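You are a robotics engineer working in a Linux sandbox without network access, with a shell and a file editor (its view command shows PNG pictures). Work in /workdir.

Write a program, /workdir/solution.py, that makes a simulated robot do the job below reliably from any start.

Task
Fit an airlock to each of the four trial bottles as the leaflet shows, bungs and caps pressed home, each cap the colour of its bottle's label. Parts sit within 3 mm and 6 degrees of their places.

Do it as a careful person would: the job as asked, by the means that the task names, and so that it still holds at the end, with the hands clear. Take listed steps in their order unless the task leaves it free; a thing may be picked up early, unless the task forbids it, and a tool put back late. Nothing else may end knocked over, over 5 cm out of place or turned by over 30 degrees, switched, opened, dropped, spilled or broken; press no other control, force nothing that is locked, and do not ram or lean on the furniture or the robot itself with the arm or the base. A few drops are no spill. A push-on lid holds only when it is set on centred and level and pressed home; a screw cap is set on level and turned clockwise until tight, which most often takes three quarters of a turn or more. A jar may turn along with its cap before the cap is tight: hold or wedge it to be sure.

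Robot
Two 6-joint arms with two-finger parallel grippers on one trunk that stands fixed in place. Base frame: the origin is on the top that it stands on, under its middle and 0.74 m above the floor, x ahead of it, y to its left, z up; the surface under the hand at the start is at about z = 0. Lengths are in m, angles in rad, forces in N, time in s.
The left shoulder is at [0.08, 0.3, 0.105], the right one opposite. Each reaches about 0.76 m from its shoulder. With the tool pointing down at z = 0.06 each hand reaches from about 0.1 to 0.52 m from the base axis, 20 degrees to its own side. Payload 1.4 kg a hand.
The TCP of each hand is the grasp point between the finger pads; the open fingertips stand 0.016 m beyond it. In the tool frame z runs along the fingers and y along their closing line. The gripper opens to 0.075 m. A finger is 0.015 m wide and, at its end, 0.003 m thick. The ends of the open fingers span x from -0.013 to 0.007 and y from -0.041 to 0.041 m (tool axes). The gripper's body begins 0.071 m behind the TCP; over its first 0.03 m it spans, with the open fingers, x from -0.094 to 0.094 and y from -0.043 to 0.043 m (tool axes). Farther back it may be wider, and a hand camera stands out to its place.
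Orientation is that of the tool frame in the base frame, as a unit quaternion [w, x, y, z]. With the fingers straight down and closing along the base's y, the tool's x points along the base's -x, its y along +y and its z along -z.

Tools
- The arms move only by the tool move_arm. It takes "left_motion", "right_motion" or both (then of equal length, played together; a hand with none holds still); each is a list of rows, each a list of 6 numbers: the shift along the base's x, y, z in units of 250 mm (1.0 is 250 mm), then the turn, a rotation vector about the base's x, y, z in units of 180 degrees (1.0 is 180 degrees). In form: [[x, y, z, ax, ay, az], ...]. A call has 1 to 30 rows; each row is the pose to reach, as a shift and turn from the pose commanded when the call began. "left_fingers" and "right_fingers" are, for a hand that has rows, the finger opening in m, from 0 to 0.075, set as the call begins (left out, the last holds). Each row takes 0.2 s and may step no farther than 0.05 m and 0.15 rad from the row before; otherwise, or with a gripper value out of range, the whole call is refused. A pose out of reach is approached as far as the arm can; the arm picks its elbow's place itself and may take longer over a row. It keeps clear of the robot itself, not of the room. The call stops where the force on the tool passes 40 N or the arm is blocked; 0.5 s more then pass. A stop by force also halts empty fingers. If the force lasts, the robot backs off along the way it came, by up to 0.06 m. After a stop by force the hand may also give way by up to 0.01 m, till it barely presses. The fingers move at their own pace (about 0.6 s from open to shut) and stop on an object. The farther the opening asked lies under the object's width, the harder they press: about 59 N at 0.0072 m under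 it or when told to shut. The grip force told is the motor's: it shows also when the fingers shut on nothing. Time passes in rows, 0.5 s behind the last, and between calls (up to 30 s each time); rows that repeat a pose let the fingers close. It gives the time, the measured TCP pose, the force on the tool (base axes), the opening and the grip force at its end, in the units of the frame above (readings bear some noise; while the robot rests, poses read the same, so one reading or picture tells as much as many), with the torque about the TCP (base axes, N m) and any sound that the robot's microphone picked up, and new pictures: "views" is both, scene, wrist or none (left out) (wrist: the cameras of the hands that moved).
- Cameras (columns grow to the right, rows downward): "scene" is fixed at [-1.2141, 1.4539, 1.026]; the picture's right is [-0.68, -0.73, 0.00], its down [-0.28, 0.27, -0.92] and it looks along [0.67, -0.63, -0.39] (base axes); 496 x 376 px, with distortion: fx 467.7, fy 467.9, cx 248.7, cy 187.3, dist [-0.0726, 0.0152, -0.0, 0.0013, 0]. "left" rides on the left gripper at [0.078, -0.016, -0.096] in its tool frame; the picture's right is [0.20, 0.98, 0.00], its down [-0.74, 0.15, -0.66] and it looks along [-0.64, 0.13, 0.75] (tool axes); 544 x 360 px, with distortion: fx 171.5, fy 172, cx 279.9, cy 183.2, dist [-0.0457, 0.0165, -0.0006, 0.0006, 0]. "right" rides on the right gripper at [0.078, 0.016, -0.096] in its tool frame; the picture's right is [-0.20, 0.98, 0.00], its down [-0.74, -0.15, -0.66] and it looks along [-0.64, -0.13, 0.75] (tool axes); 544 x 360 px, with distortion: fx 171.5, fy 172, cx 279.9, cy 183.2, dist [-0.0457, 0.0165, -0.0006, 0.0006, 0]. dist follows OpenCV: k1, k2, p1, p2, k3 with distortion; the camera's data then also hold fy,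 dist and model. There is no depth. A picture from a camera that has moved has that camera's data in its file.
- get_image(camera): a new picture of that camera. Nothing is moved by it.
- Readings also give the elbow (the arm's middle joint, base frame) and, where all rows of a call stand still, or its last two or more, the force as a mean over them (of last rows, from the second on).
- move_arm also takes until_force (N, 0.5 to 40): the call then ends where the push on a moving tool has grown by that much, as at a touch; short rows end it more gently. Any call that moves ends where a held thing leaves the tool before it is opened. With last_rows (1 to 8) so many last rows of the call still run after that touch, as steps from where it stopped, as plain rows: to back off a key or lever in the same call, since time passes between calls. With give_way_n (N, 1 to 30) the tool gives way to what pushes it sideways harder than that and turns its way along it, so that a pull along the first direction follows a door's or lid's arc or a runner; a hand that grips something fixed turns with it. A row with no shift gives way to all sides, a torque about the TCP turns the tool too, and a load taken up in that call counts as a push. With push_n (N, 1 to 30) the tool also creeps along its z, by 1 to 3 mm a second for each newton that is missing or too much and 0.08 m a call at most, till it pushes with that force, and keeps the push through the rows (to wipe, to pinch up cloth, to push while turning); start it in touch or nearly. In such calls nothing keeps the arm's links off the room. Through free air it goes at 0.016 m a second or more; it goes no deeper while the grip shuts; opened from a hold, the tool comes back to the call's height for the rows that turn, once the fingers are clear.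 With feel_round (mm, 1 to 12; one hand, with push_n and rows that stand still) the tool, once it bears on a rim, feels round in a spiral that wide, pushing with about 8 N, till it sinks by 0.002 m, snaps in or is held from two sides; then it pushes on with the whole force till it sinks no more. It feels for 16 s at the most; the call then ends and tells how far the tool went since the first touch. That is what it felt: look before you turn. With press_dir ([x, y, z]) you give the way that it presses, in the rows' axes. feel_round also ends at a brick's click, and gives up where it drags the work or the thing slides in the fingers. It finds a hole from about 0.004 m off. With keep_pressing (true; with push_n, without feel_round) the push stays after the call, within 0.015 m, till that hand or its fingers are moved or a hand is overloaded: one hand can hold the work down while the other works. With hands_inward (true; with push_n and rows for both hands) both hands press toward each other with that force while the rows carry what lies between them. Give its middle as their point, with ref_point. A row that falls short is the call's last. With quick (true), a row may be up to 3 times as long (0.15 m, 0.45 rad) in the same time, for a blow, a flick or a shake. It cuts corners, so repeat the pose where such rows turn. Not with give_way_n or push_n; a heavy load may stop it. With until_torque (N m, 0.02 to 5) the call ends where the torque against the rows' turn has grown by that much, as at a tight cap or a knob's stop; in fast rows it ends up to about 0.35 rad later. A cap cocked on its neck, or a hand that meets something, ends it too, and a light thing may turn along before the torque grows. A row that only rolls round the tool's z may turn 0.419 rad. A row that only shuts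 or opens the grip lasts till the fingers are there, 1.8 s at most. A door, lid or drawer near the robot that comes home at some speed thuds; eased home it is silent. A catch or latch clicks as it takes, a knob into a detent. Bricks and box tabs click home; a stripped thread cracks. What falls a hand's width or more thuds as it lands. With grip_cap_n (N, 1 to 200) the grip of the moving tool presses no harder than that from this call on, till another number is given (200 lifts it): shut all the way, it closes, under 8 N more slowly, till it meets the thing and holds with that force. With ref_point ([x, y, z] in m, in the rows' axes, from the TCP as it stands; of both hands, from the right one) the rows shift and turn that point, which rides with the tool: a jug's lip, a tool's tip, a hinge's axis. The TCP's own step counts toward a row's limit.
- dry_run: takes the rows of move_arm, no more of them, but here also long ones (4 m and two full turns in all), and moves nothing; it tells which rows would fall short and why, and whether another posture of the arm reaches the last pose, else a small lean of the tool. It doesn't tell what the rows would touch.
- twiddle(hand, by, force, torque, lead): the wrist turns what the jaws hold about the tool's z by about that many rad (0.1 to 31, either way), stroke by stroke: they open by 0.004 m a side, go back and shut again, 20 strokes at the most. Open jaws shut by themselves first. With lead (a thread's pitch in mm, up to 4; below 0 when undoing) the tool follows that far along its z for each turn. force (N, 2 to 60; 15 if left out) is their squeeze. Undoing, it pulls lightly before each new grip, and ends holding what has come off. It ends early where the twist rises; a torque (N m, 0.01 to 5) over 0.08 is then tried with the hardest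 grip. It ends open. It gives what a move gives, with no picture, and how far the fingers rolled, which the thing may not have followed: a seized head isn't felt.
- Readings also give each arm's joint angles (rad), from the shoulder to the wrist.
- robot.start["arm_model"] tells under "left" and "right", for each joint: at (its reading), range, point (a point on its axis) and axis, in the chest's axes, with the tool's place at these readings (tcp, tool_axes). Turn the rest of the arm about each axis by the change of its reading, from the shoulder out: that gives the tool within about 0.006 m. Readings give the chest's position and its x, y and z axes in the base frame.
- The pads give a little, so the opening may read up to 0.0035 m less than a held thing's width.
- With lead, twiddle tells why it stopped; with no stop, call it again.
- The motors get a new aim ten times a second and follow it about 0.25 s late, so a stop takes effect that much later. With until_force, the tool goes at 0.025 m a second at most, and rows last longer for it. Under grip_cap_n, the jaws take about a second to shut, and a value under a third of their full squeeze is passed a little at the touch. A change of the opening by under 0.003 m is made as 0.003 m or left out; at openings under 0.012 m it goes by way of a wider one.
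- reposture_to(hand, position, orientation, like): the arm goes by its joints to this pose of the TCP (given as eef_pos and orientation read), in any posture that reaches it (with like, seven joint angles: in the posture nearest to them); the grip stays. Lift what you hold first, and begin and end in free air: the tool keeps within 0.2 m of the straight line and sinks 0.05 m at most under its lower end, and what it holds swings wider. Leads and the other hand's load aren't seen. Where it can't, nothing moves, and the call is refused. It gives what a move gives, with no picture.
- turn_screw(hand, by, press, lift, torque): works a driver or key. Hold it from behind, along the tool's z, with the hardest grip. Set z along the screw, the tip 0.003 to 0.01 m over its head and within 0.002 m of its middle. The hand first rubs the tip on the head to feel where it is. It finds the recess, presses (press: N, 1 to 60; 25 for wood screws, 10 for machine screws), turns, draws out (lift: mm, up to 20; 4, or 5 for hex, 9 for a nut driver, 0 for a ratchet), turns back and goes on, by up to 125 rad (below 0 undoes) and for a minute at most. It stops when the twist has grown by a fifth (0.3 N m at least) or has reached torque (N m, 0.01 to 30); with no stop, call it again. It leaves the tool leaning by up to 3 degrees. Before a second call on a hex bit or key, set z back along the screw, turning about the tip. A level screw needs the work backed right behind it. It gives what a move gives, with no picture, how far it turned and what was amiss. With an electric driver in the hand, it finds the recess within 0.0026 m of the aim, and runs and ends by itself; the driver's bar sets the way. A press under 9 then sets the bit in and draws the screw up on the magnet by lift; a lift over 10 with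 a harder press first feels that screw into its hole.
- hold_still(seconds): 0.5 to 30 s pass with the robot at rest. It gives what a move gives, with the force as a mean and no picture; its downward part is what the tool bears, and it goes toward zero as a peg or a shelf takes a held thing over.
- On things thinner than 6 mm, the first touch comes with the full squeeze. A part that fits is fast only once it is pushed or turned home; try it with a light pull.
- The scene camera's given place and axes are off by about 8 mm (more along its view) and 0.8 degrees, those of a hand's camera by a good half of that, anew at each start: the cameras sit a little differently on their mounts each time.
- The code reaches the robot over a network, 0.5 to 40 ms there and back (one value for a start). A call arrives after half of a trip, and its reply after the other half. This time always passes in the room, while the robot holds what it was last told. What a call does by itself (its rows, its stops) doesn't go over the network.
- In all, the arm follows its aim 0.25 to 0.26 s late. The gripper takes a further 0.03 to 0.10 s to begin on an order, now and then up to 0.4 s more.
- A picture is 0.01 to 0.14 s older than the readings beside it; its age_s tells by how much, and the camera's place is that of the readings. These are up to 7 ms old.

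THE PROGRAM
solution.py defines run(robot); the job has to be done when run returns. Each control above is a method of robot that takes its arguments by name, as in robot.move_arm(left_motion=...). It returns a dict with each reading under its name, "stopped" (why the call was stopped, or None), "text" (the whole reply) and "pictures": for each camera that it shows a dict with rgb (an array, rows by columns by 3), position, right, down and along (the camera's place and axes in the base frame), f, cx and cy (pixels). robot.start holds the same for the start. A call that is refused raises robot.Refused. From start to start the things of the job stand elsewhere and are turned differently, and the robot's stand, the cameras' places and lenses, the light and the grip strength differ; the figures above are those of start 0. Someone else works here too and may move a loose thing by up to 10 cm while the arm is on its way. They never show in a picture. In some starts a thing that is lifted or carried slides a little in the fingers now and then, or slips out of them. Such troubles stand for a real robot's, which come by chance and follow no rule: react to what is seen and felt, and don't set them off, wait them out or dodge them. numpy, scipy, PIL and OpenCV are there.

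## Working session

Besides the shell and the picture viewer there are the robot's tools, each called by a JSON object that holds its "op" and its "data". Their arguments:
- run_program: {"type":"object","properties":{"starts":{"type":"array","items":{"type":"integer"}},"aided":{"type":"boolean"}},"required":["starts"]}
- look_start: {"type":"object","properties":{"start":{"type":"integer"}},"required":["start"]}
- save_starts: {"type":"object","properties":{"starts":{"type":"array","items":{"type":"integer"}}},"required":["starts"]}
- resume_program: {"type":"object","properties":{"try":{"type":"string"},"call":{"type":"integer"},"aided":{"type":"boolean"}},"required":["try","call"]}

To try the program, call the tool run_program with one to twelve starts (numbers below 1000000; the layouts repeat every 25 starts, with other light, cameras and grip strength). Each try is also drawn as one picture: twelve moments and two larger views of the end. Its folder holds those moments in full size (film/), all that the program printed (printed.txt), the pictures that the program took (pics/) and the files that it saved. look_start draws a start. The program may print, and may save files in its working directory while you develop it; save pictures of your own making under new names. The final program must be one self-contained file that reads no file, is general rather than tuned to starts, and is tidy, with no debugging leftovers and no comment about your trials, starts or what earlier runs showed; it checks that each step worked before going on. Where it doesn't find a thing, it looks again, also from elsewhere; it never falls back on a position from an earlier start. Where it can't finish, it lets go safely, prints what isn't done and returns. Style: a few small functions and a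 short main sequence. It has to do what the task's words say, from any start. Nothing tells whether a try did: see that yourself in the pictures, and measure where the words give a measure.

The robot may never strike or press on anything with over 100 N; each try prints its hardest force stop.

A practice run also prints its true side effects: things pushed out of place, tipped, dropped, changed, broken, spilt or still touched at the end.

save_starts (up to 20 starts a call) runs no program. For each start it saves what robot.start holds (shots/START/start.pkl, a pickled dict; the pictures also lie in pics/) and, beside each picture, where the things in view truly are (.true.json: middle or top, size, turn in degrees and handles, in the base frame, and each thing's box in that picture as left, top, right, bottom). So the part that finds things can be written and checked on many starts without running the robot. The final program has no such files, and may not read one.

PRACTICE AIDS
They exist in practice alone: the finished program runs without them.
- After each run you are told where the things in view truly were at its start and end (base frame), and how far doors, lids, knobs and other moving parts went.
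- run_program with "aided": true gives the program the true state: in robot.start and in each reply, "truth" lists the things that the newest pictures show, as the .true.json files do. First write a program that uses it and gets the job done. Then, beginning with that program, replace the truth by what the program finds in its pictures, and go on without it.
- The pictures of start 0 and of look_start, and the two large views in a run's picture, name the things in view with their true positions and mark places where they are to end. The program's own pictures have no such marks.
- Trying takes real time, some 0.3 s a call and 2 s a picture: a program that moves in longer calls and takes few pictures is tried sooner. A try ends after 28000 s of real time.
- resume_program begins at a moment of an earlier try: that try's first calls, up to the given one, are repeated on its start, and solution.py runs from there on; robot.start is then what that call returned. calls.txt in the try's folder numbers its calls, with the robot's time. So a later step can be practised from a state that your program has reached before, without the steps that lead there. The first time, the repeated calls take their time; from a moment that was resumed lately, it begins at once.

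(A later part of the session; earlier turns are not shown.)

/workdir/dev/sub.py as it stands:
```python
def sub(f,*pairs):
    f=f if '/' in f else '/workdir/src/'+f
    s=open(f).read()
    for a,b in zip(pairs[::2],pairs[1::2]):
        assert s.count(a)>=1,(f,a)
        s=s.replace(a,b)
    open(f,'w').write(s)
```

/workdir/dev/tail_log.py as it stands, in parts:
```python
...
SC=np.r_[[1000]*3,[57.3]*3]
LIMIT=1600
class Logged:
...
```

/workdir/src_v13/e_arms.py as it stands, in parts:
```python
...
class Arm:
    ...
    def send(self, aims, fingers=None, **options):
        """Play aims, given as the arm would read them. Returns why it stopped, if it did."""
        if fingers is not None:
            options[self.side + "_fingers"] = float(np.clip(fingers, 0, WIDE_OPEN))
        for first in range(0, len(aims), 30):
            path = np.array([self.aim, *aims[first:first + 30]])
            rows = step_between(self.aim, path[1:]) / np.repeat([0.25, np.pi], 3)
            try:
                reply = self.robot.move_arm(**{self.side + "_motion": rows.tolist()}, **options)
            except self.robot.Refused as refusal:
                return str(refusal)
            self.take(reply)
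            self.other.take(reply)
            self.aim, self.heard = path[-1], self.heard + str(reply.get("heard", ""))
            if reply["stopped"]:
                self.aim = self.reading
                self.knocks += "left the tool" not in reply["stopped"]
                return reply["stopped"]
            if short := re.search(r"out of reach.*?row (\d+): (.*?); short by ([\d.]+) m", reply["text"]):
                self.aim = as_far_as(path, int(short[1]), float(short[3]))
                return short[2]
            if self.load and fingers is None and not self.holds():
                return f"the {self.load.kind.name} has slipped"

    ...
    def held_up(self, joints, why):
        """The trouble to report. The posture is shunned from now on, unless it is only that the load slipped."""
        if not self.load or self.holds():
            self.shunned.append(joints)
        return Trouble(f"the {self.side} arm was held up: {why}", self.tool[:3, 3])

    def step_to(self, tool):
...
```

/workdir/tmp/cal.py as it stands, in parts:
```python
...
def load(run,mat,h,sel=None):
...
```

{"op": "run_program", "data": {"starts": [800,802,804,806,808,809,810,812,818,819,822,823], "aided": true}}

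```text
start 800: the program ran to its end; ended at 1248 s after 623 calls; force stops 0; side effects: none; picture: runs/075_start800/film.png
truly, at the start (base frame, m): airlock body middle [0.222, 0.349, 0.026], turned 114.0 degrees; inner cup middle [0.2, -0.14, 0.028], turned -4.0 degrees; airlock body middle [0.388, 0.338, 0.026], turned 116.0 degrees; inner cup middle [0.216, -0.195, 0.028], turned 38.0 degrees; airlock body middle [0.491, 0.381, 0.026], turned -9.0 degrees; inner cup middle [0.372, -0.251, 0.028], turned -95.0 degrees; airlock body middle [0.525, 0.288, 0.046], turned -82.0 degrees; inner cup middle [0.273, -0.201, 0.028], turned 163.0 degrees; bored bung middle [0.17, 0.3, 0.016], turned -94.0 degrees; red airlock cap middle [0.484, -0.393, 0.013], turned -30.0 degrees; bored bung middle [0.261, 0.232, 0.025], turned 80.0 degrees; yellow airlock cap middle [0.277, -0.386, 0.015], turned 110.0 degrees; bored bung middle [0.325, 0.375, 0.025], turned 72.0 degrees; green airlock cap middle [0.278, -0.292, 0.017], turned -125.0 degrees; bored bung middle [0.349, 0.279, 0.025], turned 17.0 degrees; blue airlock cap middle [0.369, -0.335, 0.017], turned -32.0 degrees
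truly, at the end (base frame, m): airlock body middle [0.295, 0.04, 0.181], turned 56.0 degrees; inner cup middle [0.296, -0.04, 0.197], turned 26.0 degrees; airlock body middle [0.295, 0.12, 0.181], turned 14.0 degrees; inner cup middle [0.295, 0.04, 0.197], turned 77.0 degrees; airlock body middle [0.295, -0.04, 0.181], turned 74.0 degrees; inner cup middle [0.295, 0.12, 0.197], turned 142.0 degrees; bored bung middle [0.295, 0.12, 0.146], turned -2.0 degrees; red airlock cap middle [0.295, 0.12, 0.224], turned 127.0 degrees; bored bung middle [0.295, -0.04, 0.146], turned 72.0 degrees; yellow airlock cap middle [0.295, 0.04, 0.224], turned -91.0 degrees; green airlock cap middle [0.295, -0.04, 0.224], turned -30.0 degrees; bored bung middle [0.295, 0.04, 0.146], turned 30.0 degrees
calls 623 time 1248 cpu 91 fitted 16

start 802: the program ran to its end; ended at 1248 s after 610 calls; force stops 0; side effects: none; picture: runs/075_start802/film.png
truly, at the start (base frame, m): airlock body middle [0.395, 0.225, 0.056], turned -90.0 degrees; inner cup middle [0.357, -0.373, 0.028], turned 55.0 degrees; airlock body middle [0.362, 0.352, 0.026], turned 14.0 degrees; inner cup middle [0.506, -0.399, 0.01], turned 179.0 degrees; airlock body middle [0.32, 0.272, 0.026], turned 77.0 degrees; inner cup middle [0.228, -0.354, 0.028], turned -77.0 degrees; airlock body middle [0.529, 0.258, 0.017], turned -78.0 degrees; inner cup middle [0.433, -0.359, 0.028], turned 91.0 degrees; bored bung middle [0.213, 0.205, 0.025], turned 45.0 degrees; red airlock cap middle [0.409, -0.299, 0.017], turned 176.0 degrees; bored bung middle [0.458, 0.354, 0.025], turned -39.0 degrees; yellow airlock cap middle [0.523, -0.329, 0.014], turned 87.0 degrees; bored bung middle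 [0.219, 0.127, 0.025], turned 179.0 degrees; green airlock cap middle [0.206, -0.127, 0.017], turned 124.0 degrees; bored bung middle [0.222, 0.348, 0.025], turned 47.0 degrees; blue airlock cap middle [0.303, -0.3, 0.017], turned 17.0 degrees
truly, at the end (base frame, m): airlock body middle [0.295, -0.12, 0.181], turned -55.0 degrees; inner cup middle [0.295, -0.04, 0.197], turned 156.0 degrees; airlock body middle [0.295, 0.04, 0.181], turned 85.0 degrees; inner cup middle [0.295, 0.12, 0.197], turned -93.0 degrees; airlock body middle [0.295, -0.04, 0.181], turned 82.0 degrees; inner cup middle [0.295, 0.04, 0.197], turned 27.0 degrees; airlock body middle [0.295, 0.12, 0.181], turned -172.0 degrees; inner cup middle [0.295, -0.12, 0.197], turned -178.0 degrees; bored bung middle [0.295, -0.12, 0.146], turned -29.0 degrees; red airlock cap middle [0.295, 0.12, 0.224], turned 168.0 degrees; bored bung middle [0.295, 0.04, 0.146], turned -64.0 degrees; yellow airlock cap middle [0.295, 0.04, 0.224], turned 151.0 degrees; bored bung middle [0.295, 0.12, 0.146], turned 90.0 degrees; green airlock cap middle [0.295, -0.04, 0.224], turned -165.0 degrees; bored bung middle [0.295, -0.04, 0.146], turned -19.0 degrees; blue airlock cap middle [0.295, -0.12, 0.224], turned 45.0 degrees
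calls 610 time 1248 cpu 97 fitted 16

start 804: the program ran to its end; ended at 1398 s after 698 calls; force stops 0; side effects: none; picture: runs/075_start804/film.png
truly, at the start (base frame, m): inner cup middle [0.393, -0.339, 0.028], turned -88.0 degrees; airlock body middle [0.48, 0.294, 0.026], turned 65.0 degrees; inner cup middle [0.535, -0.311, 0.01], turned 83.0 degrees; airlock body middle [0.336, 0.184, 0.026], turned 2.0 degrees; inner cup middle [0.317, -0.326, 0.028], turned -143.0 degrees; airlock body middle [0.418, 0.334, 0.025], turned -14.0 degrees; inner cup middle [0.462, -0.375, 0.028], turned -46.0 degrees; bored bung middle [0.325, 0.352, 0.015], turned -12.0 degrees; red airlock cap middle [0.339, -0.41, 0.017], turned -113.0 degrees; bored bung middle [0.333, 0.264, 0.025], turned -124.0 degrees; yellow airlock cap middle [0.201, -0.216, 0.017], turned 92.0 degrees; bored bung middle [0.177, 0.196, 0.015], turned 90.0 degrees; green airlock cap middle [0.418, -0.437, 0.014], turned -18.0 degrees; bored bung middle [0.236, 0.325, 0.025], turned -55.0 degrees; blue airlock cap middle [0.235, -0.336, 0.017], turned 36.0 degrees; yeast trial stand middle [0.295, -0.05, 0.078], turned -90.0 degrees
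truly, at the end (base frame, m): airlock body middle [0.295, -0.17, 0.181], turned 83.0 degrees; inner cup middle [0.296, -0.169, 0.197], turned 51.0 degrees; airlock body middle [0.295, -0.01, 0.181], turned 74.0 degrees; inner cup middle [0.295, 0.07, 0.197], turned 47.0 degrees; airlock body middle [0.295, 0.07, 0.181], turned 4.0 degrees; inner cup middle [0.296, -0.091, 0.197], turned -60.0 degrees; airlock body middle [0.295, -0.09, 0.181], turned -71.0 degrees; inner cup middle [0.295, -0.011, 0.197], turned 55.0 degrees; bored bung middle [0.295, -0.01, 0.146], turned 131.0 degrees; red airlock cap middle [0.295, 0.07, 0.224], turned -81.0 degrees; bored bung middle [0.295, -0.09, 0.146], turned -124.0 degrees; yellow airlock cap middle [0.295, -0.01, 0.224], turned 173.0 degrees; bored bung middle [0.295, 0.07, 0.146], turned -144.0 degrees; green airlock cap middle [0.295, -0.09, 0.224], turned 130.0 degrees; bored bung middle [0.295, -0.17, 0.146], turned -46.0 degrees; blue airlock cap middle [0.295, -0.17, 0.224], turned -79.0 degrees
calls 698 time 1398 cpu 110 fitted 16

start 806: the program ran to its end; ended at 1765 s after 897 calls; force stops 0; side effects: none; picture: runs/075_start806/film.png
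truly, at the start (base frame, m): airlock body middle [0.215, 0.416, 0.026], turned 65.0 degrees; inner cup middle [0.387, -0.19, 0.028], turned 146.0 degrees; airlock body middle [0.306, 0.408, 0.026], turned 3.0 degrees; inner cup middle [0.309, -0.18, 0.028], turned -85.0 degrees; airlock body middle [0.177, 0.279, 0.017], turned -101.0 degrees; inner cup middle [0.286, -0.224, 0.028], turned 163.0 degrees; airlock body middle [0.497, 0.368, 0.026], turned -120.0 degrees; inner cup middle [0.218, -0.064, 0.028], turned 59.0 degrees; bored bung middle [0.364, 0.448, 0.015], turned -148.0 degrees; red airlock cap middle [0.465, -0.175, 0.017], turned -90.0 degrees; bored bung middle [0.329, 0.291, 0.025], turned -101.0 degrees; yellow airlock cap middle [0.243, -0.32, 0.017], turned 39.0 degrees; bored bung middle [0.417, 0.459, 0.016], turned -180.0 degrees; green airlock cap middle [0.483, -0.296, 0.017], turned -144.0 degrees; bored bung middle [0.201, 0.161, 0.025], turned -71.0 degrees; blue airlock cap middle [0.404, -0.253, 0.017], turned -128.0 degrees
truly, at the end (base frame, m): airlock body middle [0.295, 0.01, 0.181], turned 71.0 degrees; inner cup middle [0.295, -0.071, 0.197], turned -175.0 degrees; airlock body middle [0.295, -0.07, 0.181], turned 88.0 degrees; inner cup middle [0.295, 0.089, 0.197], turned -121.0 degrees; airlock body middle [0.295, 0.17, 0.181], turned -70.0 degrees; inner cup middle [0.295, 0.01, 0.197], turned -168.0 degrees; airlock body middle [0.295, 0.09, 0.181], turned -2.0 degrees; inner cup middle [0.295, 0.17, 0.197], turned 110.0 degrees; bored bung middle [0.295, 0.09, 0.146], turned 173.0 degrees; red airlock cap middle [0.295, 0.17, 0.224], turned 7.0 degrees; bored bung middle [0.295, 0.01, 0.146], turned -102.0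 degrees; yellow airlock cap middle [0.295, 0.09, 0.224], turned -96.0 degrees; bored bung middle [0.295, 0.17, 0.146], turned -165.0 degrees; green airlock cap middle [0.295, 0.01, 0.224], turned -155.0 degrees; bored bung middle [0.295, -0.07, 0.146], turned -150.0 degrees; blue airlock cap middle [0.295, -0.07, 0.224], turned 13.0 degrees
calls 897 time 1765 cpu 108 fitted 16

start 808: the program ran to its end; ended at 1435 s after 729 calls; force stops 0; side effects: none; picture: runs/075_start808/film.png
truly, at the start (base frame, m): airlock body middle [0.396, 0.44, 0.046], turned -76.0 degrees; inner cup middle [0.2, -0.083, 0.028], turned 47.0 degrees; inner cup middle [0.327, -0.323, 0.028], turned -25.0 degrees; airlock body middle [0.471, 0.424, 0.026], turned -42.0 degrees; inner cup middle [0.244, -0.179, 0.028], turned -180.0 degrees; airlock body middle [0.564, 0.417, 0.017], turned 142.0 degrees; inner cup middle [0.322, -0.2, 0.028], turned 106.0 degrees; bored bung middle [0.235, 0.393, 0.025], turned -6.0 degrees; red airlock cap middle [0.395, -0.315, 0.017], turned 1.0 degrees; bored bung middle [0.323, 0.352, 0.025], turned -1.0 degrees; yellow airlock cap middle [0.238, -0.27, 0.017], turned 68.0 degrees; green airlock cap middle [0.487, -0.185, 0.017], turned -160.0 degrees; bored bung middle [0.305, 0.445, 0.016], turned -6.0 degrees; blue airlock cap middle [0.501, -0.288, 0.017], turned -20.0 degrees; black work board middle [0.355, 0.05, 0.018], turned -90.0 degrees; yeast trial stand middle [0.295, 0.05, 0.078], turned -90.0 degrees
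truly, at the end (base frame, m): airlock body middle [0.295, -0.07, 0.181], turned -98.0 degrees; airlock body middle [0.295, 0.17, 0.181], turned -169.0 degrees; airlock body middle [0.295, 0.01, 0.181], turned 112.0 degrees; inner cup middle [0.296, 0.089, 0.197], turned 174.0 degrees; airlock body middle [0.295, 0.09, 0.181], turned 159.0 degrees; inner cup middle [0.295, 0.17, 0.197], turned 145.0 degrees; bored bung middle [0.295, 0.09, 0.146], turned -151.0 degrees; red airlock cap middle [0.295, 0.17, 0.224], turned 28.0 degrees; bored bung middle [0.295, 0.01, 0.146], turned -9.0 degrees; yellow airlock cap middle [0.295, 0.09, 0.224], turned 135.0 degrees; bored bung middle [0.295, -0.07, 0.146], turned -153.0 degrees; green airlock cap middle [0.295, 0.01, 0.224], turned 178.0 degrees; bored bung middle [0.295, 0.17, 0.146], turned -158.0 degrees; blue airlock cap middle [0.295, -0.07, 0.224], turned -28.0 degrees; yeast trial stand middle [0.295, 0.05, 0.078], turned -90.0 degrees
calls 729 time 1435 cpu 113 fitted 16

start 809: the program ran to its end; ended at 1427 s after 691 calls; force stops 0; side effects: none; picture: runs/075_start809/film.png
truly, at the start (base frame, m): airlock body middle [0.474, 0.402, 0.026], turned -136.0 degrees; inner cup middle [0.206, 0.152, 0.028], turned -149.0 degrees; airlock body middle [0.328, 0.413, 0.026], turned -48.0 degrees; inner cup middle [0.319, -0.215, 0.028], turned 97.0 degrees; airlock body middle [0.256, 0.424, 0.026], turned -103.0 degrees; inner cup middle [0.166, -0.067, 0.01], turned 89.0 degrees; airlock body middle [0.566, 0.368, 0.017], turned -47.0 degrees; inner cup middle [0.447, -0.315, 0.028], turned 139.0 degrees; bored bung middle [0.226, 0.308, 0.025], turned -46.0 degrees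; red airlock cap middle [0.371, -0.227, 0.017], turned 84.0 degrees; bored bung middle [0.373, 0.487, 0.016], turned -145.0 degrees; yellow airlock cap middle [0.348, -0.304, 0.017], turned -118.0 degrees; bored bung middle [0.284, 0.283, 0.025], turned 169.0 degrees; green airlock cap middle [0.248, -0.312, 0.017], turned 151.0 degrees; bored bung middle [0.294, 0.351, 0.025], turned 24.0 degrees; blue airlock cap middle [0.455, -0.237, 0.017], turned 135.0 degrees
truly, at the end (base frame, m): airlock body middle [0.295, -0.07, 0.181], turned 105.0 degrees; inner cup middle [0.294, 0.009, 0.197], turned -148.0 degrees; airlock body middle [0.295, 0.09, 0.181], turned -104.0 degrees; airlock body middle [0.295, 0.01, 0.181], turned 78.0 degrees; inner cup middle [0.296, 0.17, 0.197], turned -125.0 degrees; airlock body middle [0.295, 0.17, 0.181], turned 165.0 degrees; inner cup middle [0.296, 0.089, 0.197], turned -170.0 degrees; bored bung middle [0.295, -0.07, 0.146], turned -87.0 degrees; red airlock cap middle [0.295, 0.17, 0.224], turned 71.0 degrees; bored bung middle [0.295, 0.17, 0.146], turned 21.0 degrees; yellow airlock cap middle [0.295, 0.09, 0.224], turned -78.0 degrees; bored bung middle [0.295, 0.09, 0.146], turned -97.0 degrees; green airlock cap middle [0.295, 0.01, 0.224], turned -140.0 degrees; bored bung middle [0.295, 0.01, 0.146], turned 100.0 degrees; blue airlock cap middle [0.295, -0.07, 0.224], turned 178.0 degrees; yeast trial stand middle [0.295, 0.05, 0.078], turned -90.0 degrees
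calls 691 time 1428 cpu 108 fitted 16

start 810: the program ran to its end; ended at 1222 s after 595 calls; force stops 0; side effects: none; picture: runs/075_start810/film.png
truly, at the start (base frame, m): airlock body middle [0.273, 0.188, 0.026], turned -3.0 degrees; inner cup middle [0.449, -0.421, 0.028], turned 4.0 degrees; inner cup middle [0.273, -0.261, 0.028], turned -15.0 degrees; airlock body middle [0.465, 0.175, 0.056], turned -90.0 degrees; inner cup middle [0.229, -0.396, 0.028], turned 78.0 degrees; airlock body middle [0.396, 0.293, 0.026], turned 115.0 degrees; inner cup middle [0.246, -0.455, 0.019], turned 146.0 degrees; bored bung middle [0.338, 0.319, 0.025], turned -166.0 degrees; red airlock cap middle [0.304, -0.38, 0.017], turned 158.0 degrees; bored bung middle [0.543, 0.263, 0.015], turned 99.0 degrees; yellow airlock cap middle [0.369, -0.444, 0.013], turned -19.0 degrees; bored bung middle [0.254, 0.319, 0.025], turned 66.0 degrees; green airlock cap middle [0.461, -0.295, 0.017], turned 109.0 degrees; bored bung middle [0.442, 0.362, 0.016], turned -170.0 degrees; blue airlock cap middle [0.393, -0.301, 0.017], turned 79.0 degrees; yeast trial stand middle [0.295, -0.05, 0.078], turned -90.0 degrees
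truly, at the end (base frame, m): airlock body middle [0.295, 0.07, 0.181], turned 105.0 degrees; inner cup middle [0.295, -0.169, 0.197], turned 101.0 degrees; airlock body middle [0.295, -0.17, 0.181], turned -37.0 degrees; inner cup middle [0.295, 0.069, 0.197], turned -57.0 degrees; airlock body middle [0.295, -0.09, 0.181], turned -85.0 degrees; inner cup middle [0.295, -0.091, 0.197], turned -121.0 degrees; airlock body middle [0.295, -0.01, 0.181], turned 9.0 degrees; inner cup middle [0.295, -0.01, 0.197], turned -94.0 degrees; bored bung middle [0.295, -0.17, 0.146], turned 175.0 degrees; red airlock cap middle [0.295, 0.07, 0.224], turned -141.0 degrees; bored bung middle [0.295, 0.07, 0.146], turned 120.0 degrees; yellow airlock cap middle [0.295, -0.01, 0.224], turned 138.0 degrees; bored bung middle [0.295, -0.09, 0.146], turned 11.0 degrees; green airlock cap middle [0.295, -0.09, 0.224], turned 171.0 degrees; bored bung middle [0.295, -0.01, 0.146], turned 71.0 degrees; blue airlock cap middle [0.295, -0.17, 0.224], turned 133.0 degrees
calls 595 time 1222 cpu 94 fitted 16

start 812: the program ran to its end; ended at 1383 s after 689 calls; force stops 0; side effects: none; picture: runs/075_start812/film.png
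truly, at the start (base frame, m): airlock body middle [0.137, 0.211, 0.046], turned -14.0 degrees; inner cup middle [0.166, -0.175, 0.028], turned 157.0 degrees; airlock body middle [0.47, 0.21, 0.046], turned 20.0 degrees; inner cup middle [0.194, -0.364, 0.028], turned -115.0 degrees; airlock body middle [0.436, 0.31, 0.026], turned -70.0 degrees; inner cup middle [0.443, -0.401, 0.028], turned 146.0 degrees; airlock body middle [0.157, 0.118, 0.026], turned 1.0 degrees; inner cup middle [0.219, -0.41, 0.028], turned -22.0 degrees; bored bung middle [0.171, 0.304, 0.025], turned 75.0 degrees; red airlock cap middle [0.35, -0.277, 0.017], turned -144.0 degrees; bored bung middle [0.354, 0.31, 0.025], turned -56.0 degrees; yellow airlock cap middle [0.203, -0.27, 0.017], turned 60.0 degrees; bored bung middle [0.309, 0.24, 0.025], turned -152.0 degrees; green airlock cap middle [0.358, -0.407, 0.017], turned -41.0 degrees; bored bung middle [0.287, 0.313, 0.025], turned 69.0 degrees; blue airlock cap middle [0.272, -0.343, 0.017], turned -88.0 degrees
truly, at the end (base frame, m): airlock body middle [0.245, -0.09, 0.181], turned -107.0 degrees; inner cup middle [0.246, -0.091, 0.197], turned -113.0 degrees; airlock body middle [0.245, -0.17, 0.181], turned -106.0 degrees; inner cup middle [0.245, 0.069, 0.197], turned -65.0 degrees; airlock body middle [0.245, -0.01, 0.181], turned -18.0 degrees; inner cup middle [0.245, -0.169, 0.197], turned -123.0 degrees; airlock body middle [0.245, 0.07, 0.181], turned 54.0 degrees; inner cup middle [0.246, -0.01, 0.197], turned 68.0 degrees; bored bung middle [0.245, 0.07, 0.146], turned -176.0 degrees; red airlock cap middle [0.245, 0.07, 0.224], turned -111.0 degrees; bored bung middle [0.245, -0.17, 0.146], turned -113.0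 degrees; yellow airlock cap middle [0.245, -0.01, 0.224], turned 60.0 degrees; bored bung middle [0.245, -0.01, 0.146], turned 115.0 degrees; green airlock cap middle [0.245, -0.09, 0.224], turned 33.0 degrees; bored bung middle [0.245, -0.09, 0.146], turned 116.0 degrees; blue airlock cap middle [0.245, -0.17, 0.224], turned -121.0 degrees
calls 689 time 1383 cpu 97 fitted 16

start 818: the program ran to its end; ended at 1308 s after 642 calls; force stops 0; side effects: none; picture: runs/075_start818/film.png
truly, at the start (base frame, m): airlock body middle [0.494, 0.301, 0.026], turned 23.0 degrees; inner cup middle [0.328, -0.452, 0.01], turned 3.0 degrees; airlock body middle [0.53, 0.183, 0.017], turned 112.0 degrees; inner cup middle [0.255, -0.408, 0.028], turned 117.0 degrees; airlock body middle [0.247, 0.228, 0.026], turned 74.0 degrees; inner cup middle [0.313, -0.366, 0.028], turned -41.0 degrees; airlock body middle [0.465, 0.245, 0.056], turned -90.0 degrees; inner cup middle [0.199, -0.212, 0.028], turned -13.0 degrees; bored bung middle [0.301, 0.297, 0.025], turned -167.0 degrees; red airlock cap middle [0.465, -0.275, 0.017], turned -90.0 degrees; bored bung middle [0.421, 0.326, 0.025], turned -12.0 degrees; yellow airlock cap middle [0.487, -0.417, 0.017], turned 35.0 degrees; bored bung middle [0.315, 0.175, 0.025], turned -90.0 degrees; green airlock cap middle [0.318, -0.285, 0.017], turned 10.0 degrees; bored bung middle [0.364, 0.213, 0.025], turned 175.0 degrees; blue airlock cap middle [0.393, -0.402, 0.017], turned -74.0 degrees
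truly, at the end (base frame, m): airlock body middle [0.295, -0.01, 0.181], turned 62.0 degrees; inner cup middle [0.294, 0.07, 0.197], turned 142.0 degrees; airlock body middle [0.295, 0.07, 0.181], turned 27.0 degrees; inner cup middle [0.295, -0.17, 0.197], turned -115.0 degrees; airlock body middle [0.295, -0.09, 0.181], turned 104.0 degrees; inner cup middle [0.295, -0.09, 0.197], turned 68.0 degrees; airlock body middle [0.295, -0.17, 0.181], turned -160.0 degrees; inner cup middle [0.296, -0.009, 0.197], turned 16.0 degrees; bored bung middle [0.295, -0.09, 0.146], turned 90.0 degrees; red airlock cap middle [0.295, 0.07, 0.224], turned -28.0 degrees; bored bung middle [0.295, -0.17, 0.146], turned -40.0 degrees; yellow airlock cap middle [0.295, -0.01, 0.224], turned 104.0 degrees; bored bung middle [0.295, 0.07, 0.146], turned -88.0 degrees; green airlock cap middle [0.295, -0.09, 0.224], turned -14.0 degrees; bored bung middle [0.295, -0.01, 0.146], turned 162.0 degrees; blue airlock cap middle [0.295, -0.17, 0.224], turned -69.0 degrees
calls 642 time 1308 cpu 105 fitted 16

start 819: the program ran to its end; ended at 1249 s after 618 calls; force stops 0; side effects: none; picture: runs/075_start819/film.png
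truly, at the start (base frame, m): airlock body middle [0.211, 0.105, 0.026], turned 144.0 degrees; inner cup middle [0.217, -0.247, 0.028], turned 53.0 degrees; airlock body middle [0.24, 0.31, 0.026], turned 175.0 degrees; inner cup middle [0.347, -0.273, 0.028], turned 122.0 degrees; inner cup middle [0.229, -0.41, 0.028], turned 128.0 degrees; airlock body middle [0.487, 0.329, 0.026], turned -22.0 degrees; inner cup middle [0.423, -0.413, 0.028], turned 132.0 degrees; bored bung middle [0.319, 0.203, 0.025], turned -30.0 degrees; red airlock cap middle [0.323, -0.399, 0.017], turned -28.0 degrees; bored bung middle [0.294, 0.297, 0.025], turned 52.0 degrees; yellow airlock cap middle [0.291, -0.299, 0.017], turned 82.0 degrees; bored bung middle [0.509, 0.234, 0.025], turned 1.0 degrees; green airlock cap middle [0.228, -0.327, 0.017], turned -152.0 degrees; blue airlock cap middle [0.458, -0.28, 0.017], turned -165.0 degrees; yeast trial stand middle [0.295, -0.05, 0.078], turned -90.0 degrees; black work board middle [0.355, -0.05, 0.018], turned -90.0 degrees
truly, at the end (base frame, m): airlock body middle [0.295, -0.01, 0.181], turned -12.0 degrees; inner cup middle [0.296, 0.07, 0.197], turned 14.0 degrees; airlock body middle [0.295, -0.17, 0.181], turned 34.0 degrees; inner cup middle [0.295, -0.011, 0.197], turned 64.0 degrees; airlock body middle [0.295, 0.07, 0.181], turned -26.0 degrees; airlock body middle [0.295, -0.09, 0.181], turned 72.0 degrees; bored bung middle [0.295, -0.09, 0.146], turned -22.0 degrees; red airlock cap middle [0.295, 0.07, 0.224], turned 9.0 degrees; bored bung middle [0.295, -0.17, 0.146], turned 23.0 degrees; yellow airlock cap middle [0.295, -0.01, 0.224], turned 71.0 degrees; bored bung middle [0.295, -0.01, 0.146],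 turned 4.0 degrees; green airlock cap middle [0.295, -0.09, 0.224], turned -173.0 degrees; bored bung middle [0.295, 0.07, 0.146], turned -17.0 degrees; blue airlock cap middle [0.295, -0.17, 0.224], turned -147.0 degrees; yeast trial stand middle [0.295, -0.05, 0.078], turned -90.0 degrees
calls 618 time 1249 cpu 106 fitted 16

start 822: the program ran to its end; ended at 1402 s after 715 calls; force stops 0; side effects: none; picture: runs/075_start822/film.png
truly, at the start (base frame, m): airlock body middle [0.395, 0.275, 0.056], turned -90.0 degrees; inner cup middle [0.229, -0.253, 0.028], turned -26.0 degrees; airlock body middle [0.132, 0.238, 0.017], turned -3.0 degrees; inner cup middle [0.176, -0.062, 0.01], turned 93.0 degrees; airlock body middle [0.522, 0.376, 0.046], turned 69.0 degrees; inner cup middle [0.422, -0.328, 0.028], turned -57.0 degrees; airlock body middle [0.301, 0.406, 0.026], turned -50.0 degrees; inner cup middle [0.322, -0.194, 0.028], turned -19.0 degrees; bored bung middle [0.232, 0.286, 0.025], turned 85.0 degrees; red airlock cap middle [0.434, -0.17, 0.017], turned -53.0 degrees; bored bung middle [0.3, 0.276, 0.025], turned -168.0 degrees; yellow airlock cap middle [0.26, -0.309, 0.017], turned -48.0 degrees; bored bung middle [0.408, 0.406, 0.025], turned 89.0 degrees; green airlock cap middle [0.419, -0.241, 0.017], turned 134.0 degrees; blue airlock cap middle [0.504, -0.329, 0.014], turned -162.0 degrees; black work board middle [0.355, 0.05, 0.018], turned -90.0 degrees
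truly, at the end (base frame, m): airlock body middle [0.295, 0.01, 0.181], turned -90.0 degrees; inner cup middle [0.295, 0.01, 0.197], turned 44.0 degrees; airlock body middle [0.295, 0.17, 0.181], turned -107.0 degrees; inner cup middle [0.295, 0.169, 0.197], turned 8.0 degrees; airlock body middle [0.295, -0.07, 0.181], turned 27.0 degrees; inner cup middle [0.296, -0.071, 0.197], turned 24.0 degrees; airlock body middle [0.295, 0.09, 0.181], turned 114.0 degrees; inner cup middle [0.295, 0.09, 0.197], turned -16.0 degrees; bored bung middle [0.295, 0.09, 0.146], turned 144.0 degrees; red airlock cap middle [0.295, 0.17, 0.224], turned 80.0 degrees; bored bung middle [0.295, 0.17, 0.146], turned -151.0 degrees; yellow airlock cap middle [0.295, 0.09, 0.224], turned 45.0 degrees; bored bung middle [0.295, 0.01, 0.146], turned 63.0 degrees; green airlock cap middle [0.295, 0.01, 0.224], turned 156.0 degrees; bored bung middle [0.295, -0.07, 0.146], turned -84.0 degrees; blue airlock cap middle [0.295, -0.07, 0.224], turned -82.0 degrees
calls 715 time 1402 cpu 107 fitted 16

start 823: the program ran to its end; ended at 1340 s after 680 calls; force stops 0; side effects: none; picture: runs/075_start823/film.png
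truly, at the start (base frame, m): airlock body middle [0.247, 0.178, 0.026], turned -15.0 degrees; inner cup middle [0.441, -0.392, 0.028], turned 160.0 degrees; airlock body middle [0.268, 0.343, 0.046], turned -111.0 degrees; inner cup middle [0.24, -0.267, 0.028], turned 1.0 degrees; airlock body middle [0.254, 0.273, 0.026], turned -91.0 degrees; inner cup middle [0.325, -0.383, 0.028], turned -115.0 degrees; airlock body middle [0.433, 0.304, 0.026], turned 60.0 degrees; inner cup middle [0.281, -0.31, 0.028], turned 14.0 degrees; bored bung middle [0.331, 0.313, 0.025], turned 43.0 degrees; red airlock cap middle [0.459, -0.311, 0.017], turned -174.0 degrees; bored bung middle [0.544, 0.276, 0.016], turned -79.0 degrees; yellow airlock cap middle [0.237, -0.398, 0.017], turned 91.0 degrees; bored bung middle [0.205, 0.142, 0.025], turned -178.0 degrees; green airlock cap middle [0.386, -0.41, 0.017], turned -24.0 degrees; bored bung middle [0.494, 0.325, 0.025], turned -141.0 degrees; blue airlock cap middle [0.377, -0.317, 0.017], turned -135.0 degrees
truly, at the end (base frame, m): airlock body middle [0.295, 0.07, 0.181], turned 67.0 degrees; inner cup middle [0.295, -0.171, 0.197], turned -171.0 degrees; airlock body middle [0.295, -0.17, 0.181], turned -105.0 degrees; inner cup middle [0.295, -0.011, 0.197], turned -69.0 degrees; airlock body middle [0.295, -0.01, 0.181], turned -21.0 degrees; inner cup middle [0.294, -0.091, 0.197], turned -102.0 degrees; airlock body middle [0.295, -0.09, 0.181], turned 72.0 degrees; inner cup middle [0.295, 0.069, 0.197], turned -18.0 degrees; bored bung middle [0.295, -0.01, 0.146], turned -33.0 degrees; red airlock cap middle [0.295, 0.07, 0.224], turned 171.0 degrees; bored bung middle [0.295, 0.07, 0.146], turned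 -153.0 degrees; yellow airlock cap middle [0.295, -0.01, 0.224], turned 134.0 degrees; bored bung middle [0.295, -0.17, 0.146], turned -105.0 degrees; green airlock cap middle [0.295, -0.09, 0.224], turned 13.0 degrees; bored bung middle [0.295, -0.09, 0.146], turned 84.0 degrees; blue airlock cap middle [0.295, -0.17, 0.224], turned -76.0 degrees
calls 680 time 1340 cpu 122 fitted 16
```

```bash
cd /workdir && export PYTHONPATH=dev:$PYTHONPATH; sed -i 's/^LIMIT=1600/LIMIT=2000/' dev/tail_log.py; (ulimit -v 3000000; timeout 500 python3 dev/sum.py 075 2>&1 | cut -c1-190)
```

```text
start800 c620 fit 16 slidefail 0 regrip 1 detour 1 replan 0 looks 2 alone 0 cups [0,0] [0,0] [1,0] [0,-1] rack 0 0 -90.0 est  [0. 0. 0.]
start802 c607 fit 16 slidefail 0 regrip 0 detour 2 replan 0 looks 2 alone 0 cups [0,0] [0,0] [0,0] [0,0] rack 0 0 -90.0 est  [0. 0. 0.]
start804 c696 fit 16 slidefail 1 regrip 1 detour 3 replan 0 looks 2 alone 0 cups [0,0] [0,-1] [1,-1] [1,1] rack 0 0 -90.0 est  [0. 0. 0.]
start806 c894 fit 16 slidefail 2 regrip 0 detour 2 replan 0 looks 2 alone 0 cups [0,0] [0,-1] [0,0] [0,-1] rack 0 0 -90.0 est  [0. 0. 0.]
start808 c725 fit 16 slidefail 0 regrip 0 detour 2 replan 0 looks 2 alone 0 cups [0,0] [1,-1] [0,-1] [0,0] rack 0 0 -90.0 est  [0. 0. 0.]
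start809 c687 fit 16 slidefail 0 regrip 2 detour 2 replan 0 looks 3 alone 0 cups [1,0] [1,-1] [-1,-1] [-1,-1] rack est  [0. 0. 0.]
      c375 1x the cup is not where it was seen
start810 c592 fit 16 slidefail 0 regrip 0 detour 1 replan 0 looks 2 alone 0 cups [0,-1] [0,0] [0,-1] [0,1] rack 0 0 -90.0 est  [0. 0. 0.]
start812 c685 fit 16 slidefail 0 regrip 0 detour 0 replan 0 looks 3 alone 0 cups [0,-1] [1,0] [1,-1] [0,1] rack 0 0 -90.0 est  [0. 0. 0.]
      c62 1x the bung is not where it was seen
      c180 2x the right arm was held up: the arm would meet the robot's bo
start818 c640 fit 16 slidefail 0 regrip 0 detour 1 replan 0 looks 3 alone 0 cups [-1,0] [1,1] [0,0] [0,0] rack 0 0 -90.0 est  [0. 0. 0.]
      c221 1x the left arm was held up: stopped in row 4 (left hand): the 
start819 c616 fit 16 slidefail 1 regrip 0 detour 1 replan 0 looks 2 alone 0 cups [1,0] [0,-1] [1,0] [-1,0] rack 0 0 -90.0 est  [0. 0. 0.]
start822 c710 fit 16 slidefail 0 regrip 1 detour 3 replan 2 looks 2 alone 0 cups [0,-1] [0,0] [0,0] [1,-1] rack 0 0 -90.0 est  [0. 0. 0.]
start823 c677 fit 16 slidefail 1 regrip 0 detour 3 replan 0 looks 2 alone 0 cups [0,-1] [0,-1] [-1,-1] [0,-1] rack 0 0 -90.0 est  [0. 0. 0.]
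```

```bash
cd /workdir && grep "FIT\|OFFSET\|FLICK\|slide False" runs/075_start806/trace.txt | cut -c1-110 | tail -n +8; grep -B3 -A3 "would meet" runs/075_start812/trace.txt | cut -c1-140; grep -B3 -A3 REGRIP runs/075_start809/trace.txt | cut -c1-140
```

```text
c331 t670 FIT body True
c374 t752   OFFSET [-1.6 -0.6] true [ -2.  -0. 197.]
c374 t752   FLICK left 1.00
c397 t800   OFFSET [-1.4  0. ] true [ -2.  -0. 197.]
c397 t800   FLICK right 1.00
c419 t834   OFFSET [-0.8  1. ] true [ -1.  -0. 197.]
c419 t834   FLICK right 1.00
c435 t858   OFFSET [ 0.  -0.2] true [  0.  -0. 197.]
c435 t858 FIT cup True
c469 t924   OFFSET [-0.6  0. ] true [ -1.   0. 197.]
c469 t924 FIT cup True
c515 t1019   OFFSET [ 2.4 -1.6] true [  2.  -2. 197.]
c515 t1019   FLICK right 1.00
c551 t1087   OFFSET [ 0.6 -1.4] true [  1.  -1. 197.]
c551 t1087   FLICK right 1.00
c578 t1144   OFFSET [ 1.  -1.4] true [  1.  -1. 197.]
c578 t1144   FLICK right 1.00
c604 t1199   OFFSET [-0.2 -1. ] true [  0.  -1. 197.]
c604 t1199   FLICK left 1.00
c616 t1219   OFFSET [ 0.  -0.4] true [  0.  -1. 197.]
c616 t1219 FIT cup True
c660 t1299   OFFSET [1.6 1.6] true [  2.   2. 197.]
c660 t1299   FLICK left 1.00
c690 t1345   OFFSET [ 0.4 -0.2] true [  0.   0. 197.]
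c690 t1345 FIT cup True
c714 t1393   slide False
c725 t1415   OFFSET [ 0.2 -0.4] true [  0.  -1. 197.]
c751 t1463 FIT blue True
c778 t1514 FIT green True
c803 t1569   slide False
c813 t1591   OFFSET [ 0.  -0.2] true [  0.  -0. 197.]
c851 t1666 FIT yellow True
c894 t1755 FIT red True
c171 t342 FIT bung True
c171 t342 plan right body [-168.6  261.8   46. ] tilt 0 pitch 35 merit 0.96 goal
c178 t362   close True 0.48 err [-1.3  3.6  0. ] tilt 0.3/0 true [-168.  261.   46.]
c180 t366 TROUBLE the right arm was held up: the arm would meet the robot's body
c181 t368 plan left body [165.5 259.6  46. ] tilt 0 pitch 45 merit 0.93 goal
c188 t386   close True 0.49 err [ 0.8 -0.9  0. ] tilt 0.2/0 true [165. 260.  46.]
c191 t392   grab w 32.3 g 29
--
c211 t427 FIT body True
c211 t427 plan right body [-169.3  264.6   46. ] tilt 0 pitch 35 merit 0.96 goal
c217 t446   close True 0.52 err [-1.4  3.9  0. ] tilt 0.4/0 true [-168.  261.   46.]
c219 t450 TROUBLE the right arm was held up: the arm would meet the robot's body
c220 t452 plan right body [-169.4  264.9   46. ] tilt 0 pitch 45 merit 0.93 goal
c224 t458   close True 0.42 err [-0.5  5.5  0. ] tilt 0.7/0 true [-168.  261.   46.]
c227 t464   grab w 32.3 g 27
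c189 t393   slide True [-0.  -0.5  2.1]/1 [-0. -0.  1.]/1
c195 t404   press False  10:143/11 15:142/15 20:141/20 25:137/24 30:150/1 0:146/5
c198 t408   grab w 32.4 g 20
c198 t408   REGRIP
c204 t419   press False  10:143/11 15:141/18 20:138/21 25:136/27 30:150/4 0:146/1
c212 t445   view right 0.48 [-158.7 -125.8  116. ] dq 2.4
c215 t452   hand 2 1.36/1.37 [ 1.1  0.2 -0.2  0.3] err [ 0.2  1.6 -0. ] tilt 0.3/0 true [-60. 118. 171.]
c219 t459   slide True [0.3 0.3 2.7]/0 [0.6 0.3 0.3]/1
c225 t469   press False  10:143/10 15:142/15 20:141/21 25:137/25 30:150/4 0:146/3
c228 t474   grab w 31.6 g 18
c228 t474   REGRIP
c231 t481   press True snap 10:143/11 15:141/16 0:145/2
c234 t485 FIT bung True
c234 t485 plan left body [120.1 353.4  26. ] tilt 90 pitch -45 merit 0.93 goal
```

```bash
cd /workdir && export PYTHONPATH=dev:$PYTHONPATH && cat > tmp/p809.py <<'E'
import pickle,numpy as np,re
from scipy.spatial.transform import Rotation as R
np.set_printoptions(precision=1,suppress=True,linewidth=200)
log=pickle.load(open('runs/075_start809/log.pkl','rb'))
for n in list(range(187,206))+list(range(226,233)):
    name,kw,r=log[n]
    if name!='move_arm': continue
    M=R.from_quat(np.roll(r['left_orientation'],-1)).as_matrix()
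    extra=[f'{k}={str(v)[:150]}' for k,v in r.items() if 'reach' in k or k in('stopped','heard') and v]
    b=[(np.array(t['centre'])*1000,t['tilt']) for t in r.get('truth',[]) if 'bung' in t['name'] and t['centre'][1]>.15]
    print(n,len(kw['left_motion']),np.array(r['left_eef_pos'])*1000,np.degrees(M[:2,2]),np.array(r['left_wrist_force']),round(r['left_gripper_width']*1000,1),*extra,*b)
E
python3 tmp/p809.py; grep -h "press" runs/0{38,44,71,73,75}_*/trace.txt | awk '{print $4,$5=="snap"?"snap":"-", NF-5-($5=="snap")}' | sort | uniq -c
```

```text
187 5 [283.7 167.  186.5] [50.  16.8] [ 0.  -0.9 -0.6] 32.3 (array([296., 170., 165.]), 1)
188 6 [283.2 166.7 169.8] [50.  16.7] [-0.8  0.   0.9] 32.3 (array([296., 170., 148.]), 1)
189 2 [283.2 167.4 168.7] [50.1 16.7] [-1.   0.2  0.8] 32.3 (array([296., 170., 147.]), 0)
190 9 [283.3 165.3 165.2] [50.1 16.3] [ 0.6  0.3 10.9] 32.3 (array([295., 170., 147.]), 0)
191 6 [283.  163.7 164.1] [50.  16.2] [ 1.4  0.3 14.7] 32.3 (array([295., 170., 146.]), 0)
192 6 [283.1 163.6 162.4] [49.9 16.1] [ 0.5  0.1 20.4] 32.3 (array([295., 170., 146.]), 0)
193 6 [282.8 163.7 158.6] [49.6 16.2] [ 1.6 -0.8 23.8] 32.3 (array([295., 170., 146.]), 0)
194 6 [283.9 163.4 172. ] [50.9 16.8] [-0.2 -1.5  1.1] 32.3 stopped=stopped in row 6 (left hand): the arm was blocked (hand on something outside); the commanded pose is now the measured one (array([295., 170., 150.]), 1)
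195 3 [283.3 166.5 167.8] [50.3 16.5] [-1.1 -1.   4.7] 32.3 (array([295., 170., 147.]), 0)
196 2 [282.  166.1 158.2] [49.1 16.3] [-1.1 -0.6  0.5] 38.3 (array([295., 170., 147.]), 0)
197 5 [282.1 166.5 169.9] [49.1 16.2] [-0.6  0.3  0.6] 38.3 (array([295., 170., 147.]), 0)
198 7 [282.  166.6 168. ] [48.9 16.1] [-2.3 -1.6  1. ] 32.4 (array([295., 170., 147.]), 0)
199 9 [282.4 164.9 164.7] [48.5 15.5] [-4.1 -0.9 11. ] 32.4 (array([295., 170., 147.]), 1)
200 6 [282.2 164.2 163.5] [48.5 15.4] [-4.9 -1.3 17.9] 32.4 (array([295., 170., 147.]), 0)
201 6 [282.7 163.1 160.6] [48.1 15.6] [-6.1 -1.1 21.4] 32.4 (array([295., 170., 147.]), 1)
202 6 [282.2 163.8 157.9] [47.9 15.5] [-6.9 -1.  27.1] 32.4 (array([295., 170., 147.]), 1)
203 6 [283.4 163.7 172.2] [49.4 16.1] [-4.4 -2.2  3.5] 32.4 stopped=stopped in row 6 (left hand): the arm was blocked (hand on something outside); the commanded pose is now the measured one (array([296., 170., 152.]), 1)
204 4 [282.2 166.6 167.8] [48.9 16.2] [-0.4  0.   0.8] 32.4 (array([295., 170., 147.]), 0)
205 7 [282.9 167.5 209.5] [48.8 16.6] [ 0.  -0.5 -0.5] 32.4 (array([296., 171., 188.]), 0)
226 2 [290.4 178.2 149.4] [  8.7 -48.3] [-0.9  0.5  1.2] 39.0 (array([295., 170., 147.]), 0)
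227 5 [290.9 177.8 163.4] [  8.7 -48.2] [0.5 0.6 0.5] 39.0 (array([295., 170., 147.]), 0)
228 7 [291.  178.3 162. ] [  8.8 -48. ] [-0.4 -0.9  0.5] 31.6 (array([295., 170., 147.]), 1)
229 9 [291.9 178.4 158.8] [  8.8 -47.5] [ 0.1  0.7 11.3] 31.6 (array([295., 170., 147.]), 0)
230 6 [292.1 178.9 156.5] [  8.6 -47.2] [-1.1  3.8 16.4] 31.6 heard=snap (array([295., 170., 146.]), 0)
231 12 [291.9 178.4 160.8] [  8.7 -47.9] [1.  1.6 2.4] 31.6 (array([295., 170., 146.]), 0)
232 2 [290.5 178.3 159. ] [  8.6 -47.9] [-0.5  0.5 -0.2] 44.6 (array([295., 170., 146.]), 0)
     12 False - 1
      2 False - 3
      4 False - 5
    213 True - 1
      2 True - 2
     15 True snap 1
    385 True snap 2
     31 True snap 3
```

```bash
cd /workdir && export PYTHONPATH=dev:$PYTHONPATH && python3 - <<'E'
from sub import sub
sub('e_arms.py','''                self.knocks += "left the tool" not in reply["stopped"]
''','','''            self.shunned.append(joints)
''','''            self.shunned.append(joints)
            self.knocks += why.startswith("stopped")
''')
E
grep -rhoa "stopped in row [0-9]* ([a-z]* hand): [a-zA-Z ]*" runs/*/trace.txt runs/*/printed.txt | sed 's/row [0-9]*//;s/left\|right//' | sort | uniq -c; sed -n 100,250p src/d_parts.py
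```

```text
      3 stopped in  ( hand): the arm was blocked 
     12 stopped in  ( hand): the force on the tool passed its limit at 
     15 stopped in  ( hand): the held thing left the tool
                        for view in views])
    return weights * (weights >= np.sort(weights)[-6:][0])


def borders(kind, poses, view, fringe):
    """Pixels just inside and just outside the outline of each pose, and which of them the view shows."""
    places, axes = poses[:, :3, 3], poses[:, :3, 2]
    to_eye = unit(view.eye - places)
    side = unit(np.cross(axes, to_eye))
    facing = frame(places, np.stack([np.cross(side, axes), side, axes], -1))
    outlines = kind.outlines[(np.degrees(np.arccos(0.999 * dot(axes, to_eye))) // 10).astype(int)]
    points, outward = carry(facing, outlines[:, 0]), outlines[:, 1] @ facing[:, :3, :3].swapaxes(1, 2)
    inside, outside = view.project(points - fringe * outward), view.project(points + fringe * outward)
    return inside, outside, view.shows(inside) & view.shows(outside) & (points[..., 2] > ground_height(points) - 0.003)


def match(part, poses, views, weights, fringe=0.002):
    """How well the part's colour ends within the fringe of each pose's outline: 1 at best, 0 for nothing."""
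    score, seen = np.zeros(len(poses)), 0.15
    for view, weight in zip(views, weights):
        if weight > 0:
            inside, outside, shown = borders(part.kind, poses, view, fringe)
            likeness = view.likeness(part.colour)
            contrast = pick_pixels(likeness, inside) - pick_pixels(likeness, outside)
            score = score + weight * (np.tanh(2.5 * contrast) * shown).mean(1)
            seen = seen + weight * shown.mean(1)
    return score / seen


def edge_match(part, poses, views):
    """How much of each pose's outline runs along edges, whatever lies behind the part."""
    score = 0
    for view in views:
        inside, outside, shown = borders(part.kind, poses, view, 0.0012)
        middle, along = (inside + outside) / 2, (outside - inside) @ [[0, 0.5], [-0.5, 0]]
        across, lengthwise = (length(pick_pixels(view.image, a) - pick_pixels(view.image, b))
                              for a, b in ((inside, outside), (middle - along, middle + along)))
        clarity = np.tanh((across - lengthwise) / (15 + lengthwise))
        clarity *= 0.5 + 0.5 * pick_pixels(view.likeness(part.colour), inside)
        score = score + np.where(shown, clarity, 0.25).mean(1) / len(views)
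    return score


def overlap(kind, poses, scene):
    """From 0 to 1: how far the core of a part at each pose runs into other things."""
    core = kind.balls[kind.balls[:, 3] > 0.01, :3]
    return ramp(scene.gaps(carry(poses, core)).min(-1), 0.004, -0.002)


def refine(part, poses, views, scene, tether=0):
    """Give the part the free resting pose, from about these groups of poses, that fits the views best.

    The tether is what each metre from its present place costs. Returns the score.
    """
    weights, anchor = view_weights(views, part.place, scene), part.kind.bulk(part.pose)
    for count, fringe in zip((24, 16, 10, 6, 4, 2, 1), (0.007, 0.005, 0.004, 0.003, 0.002, 0.002, 0.0015)):
        poses = resting(part.kind, poses)
        scores = match(part, poses.reshape(-1, 4, 4), views, weights, fringe).reshape(poses.shape[:2])
        scores -= overlap(part.kind, poses, scene) + tether * length(part.kind.bulk(poses) - anchor)
        head_start = 30 * (fringe - 0.0015) * (np.abs(poses[:, 0, 2, 2]) > 0.99)    # upright poses are few
        order = np.argsort(-scores.max(1) - head_start)[:count]
        leaders = toppled(part.kind, poses[order, scores.argmax(1)[order]])
        slides = RANDOM.normal(0, fringe, (len(leaders), 40, 6)) * [0.5, 0.5, 0, 0, 0, 20]
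        poses = nudged(leaders[:, None], slides * (np.arange(40) > 0)[:, None])
    part.pose = poses[0, 0]
    return scores.max()


def rough_poses(kind, near):
    """Groups of poses with the part's bulk about a place, one group for each way that it may lie or stand."""
    lying = [[np.cos(t), np.sin(t), rise] for t in np.arange(16) * np.pi / 8 for rise in (0, 0.6)]
    axes = [UP] if kind is CAP else [UP, -UP] + lying
    span = np.linspace(-1, 1, 7) * (0.7 * kind.half_length + 0.005)
    places = near + np.array([[x, y, 0] for x in span for y in span])
    return frame_along(places, np.array(axes)[:, None]) @ frame(-kind.bulk_height * UP)


def colour_votes(colour, grid, views):
    """How much more the views show of the colour at each grid point than round about."""
    votes, seen = 0, 0.15
    for view in views:
        pixels = view.project(grid)
        weight = view.shows(pixels) * ramp(length(grid - view.eye), 0.6, 0.15) ** 2
        votes, seen = votes + weight * pick_pixels(view.likeness(colour), pixels), seen + weight
    return cv2.GaussianBlur(votes / seen, (0, 0), 1) - cv2.GaussianBlur(votes / seen, (0, 0), 5)


def likely_places(kind, colour, views, scene):
    """Free places on the table where the colour stands out, the likeliest first."""
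    grid = np.moveaxis(np.mgrid[-0.36:0.35:0.006, -0.62:0.54:0.006, 0:1], 0, -1)[:, :, 0]
    grid[..., 2] = ground_height(grid) + 0.014
    votes = np.max([colour_votes(colour, grid + rise * UP, views) for rise in [0] + [0.04] * (kind is BODY)], 0)
    votes *= scene.gaps(grid) > 0.004
    peaks = (votes == cv2.dilate(votes, np.ones((7, 7)))) & (votes > 0.08)
    return grid[peaks][np.argsort(-votes[peaks])]


def find_parts(wanted, views, known, least_score):
    """As many of the wanted parts (kind, colour) as the views show besides the known things."""
    scene, guesses, found = Scene(known), [], []
    for kind, colour in dict.fromkeys(wanted):
        tries = 3 * wanted.count((kind, colour)) + (10 if kind in (BODY, CUP) else 2)
        for place in likely_places(kind, colour, views, scene)[:tries]:
            part = Part(kind, frame(place), colour)
            guesses.append((refine(part, rough_poses(kind, place), views, scene), part))
    for score, part in sorted(guesses, key=lambda guess: -guess[0]):
        short = sum(other.colour == part.colour for other in found) < wanted.count((part.kind, part.colour))
        if score > least_score and short and overlap(part.kind, part.pose, Scene(known + found)) < 0.3:
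            found.append(part)
    return found


def snap_to_edges(part, view, others):
    """Slide a resting part onto its edges in a view."""
    start, trust = part.pose, np.diag(np.array([0.003, 0.003, 0.0002, 0.01, 0.01, 0.1]) ** -2)
    for reach in (4, 3, 2, 2):
        weight, pull = softened(*edge_evidence(view, [part], Scene(others + [part]), reach, part.place), PLAY / 2)
        part.pose = nudged(part.pose, np.linalg.solve(weight + trust, pull + trust @ step_between(part.pose, start)))


def turn_closed_end_up(part, views, scene):
    """Let a cup's z point to its closed end: the open one darkens toward the eye. Returns how clear that is."""
    disc = np.array([[x, y, 0] for x in range(-5, 6) for y in range(-5, 6) if x * x + y * y < 27]) / 1000
    evidence = 0.05 * part.axis[2]
    for view, end in itertools.product(views, (1, -1)):
        middle, spots = part.place + end * part.kind.half_length * part.axis, disc @ part.pose[:3, :3].T
        shade = pick_pixels(view.image, view.project(middle + spots))[0].mean(1) + 10
        near = spots @ (view.eye - middle) >= 0
        weight = ramp(end * unit(view.eye - middle) @ part.axis, 0.25, 0.6) * view_weights([view], middle, scene)[0]
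        darkening = np.percentile(shade[~near], 90) / np.percentile(shade[near], 10)
        evidence += end * weight * np.clip((1.16 - darkening) / 0.1, -1.5, 1)
    part.pose = frame_along(part.place, part.axis * (1 if evidence >= 0 else -1))
    return abs(evidence)


def cup_in_mouth(view, mouth):
    """How far off the axis the bright top of a cup shows through the mouth of its body, and how clearly."""
    spokes, offset = turn(np.radians(np.arange(0, 360, 6))[:, None] * UP)[:, 0], np.zeros(3)
    top = mouth - CUP_DEPTH * UP
    for reach in (0.004, 0.001):
        rim = top + offset + 0.01 * spokes
        crossing = rim + (view.eye - rim) * CUP_DEPTH / (view.eye - top)[2]
        seen = (length(crossing - mouth) < 0.0125) & view.shows(view.project(rim))
        offsets = offset + np.mgrid[-reach:reach:0.0002, -reach:reach:0.0002, 0:1].reshape(3, -1).T
        inner, outer = (pick_pixels(view.image, view.project(top + offsets[:, None] + radius * spokes)).mean(-1)
                        for radius in (0.0091, 0.0105))
        scores = np.tanh((inner - outer) / 30) @ seen / max(seen.sum(), 15)
        scores *= length(offsets) < 0.004
        offset = offsets[scores.argmax()]
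    return offset, scores.max()
```

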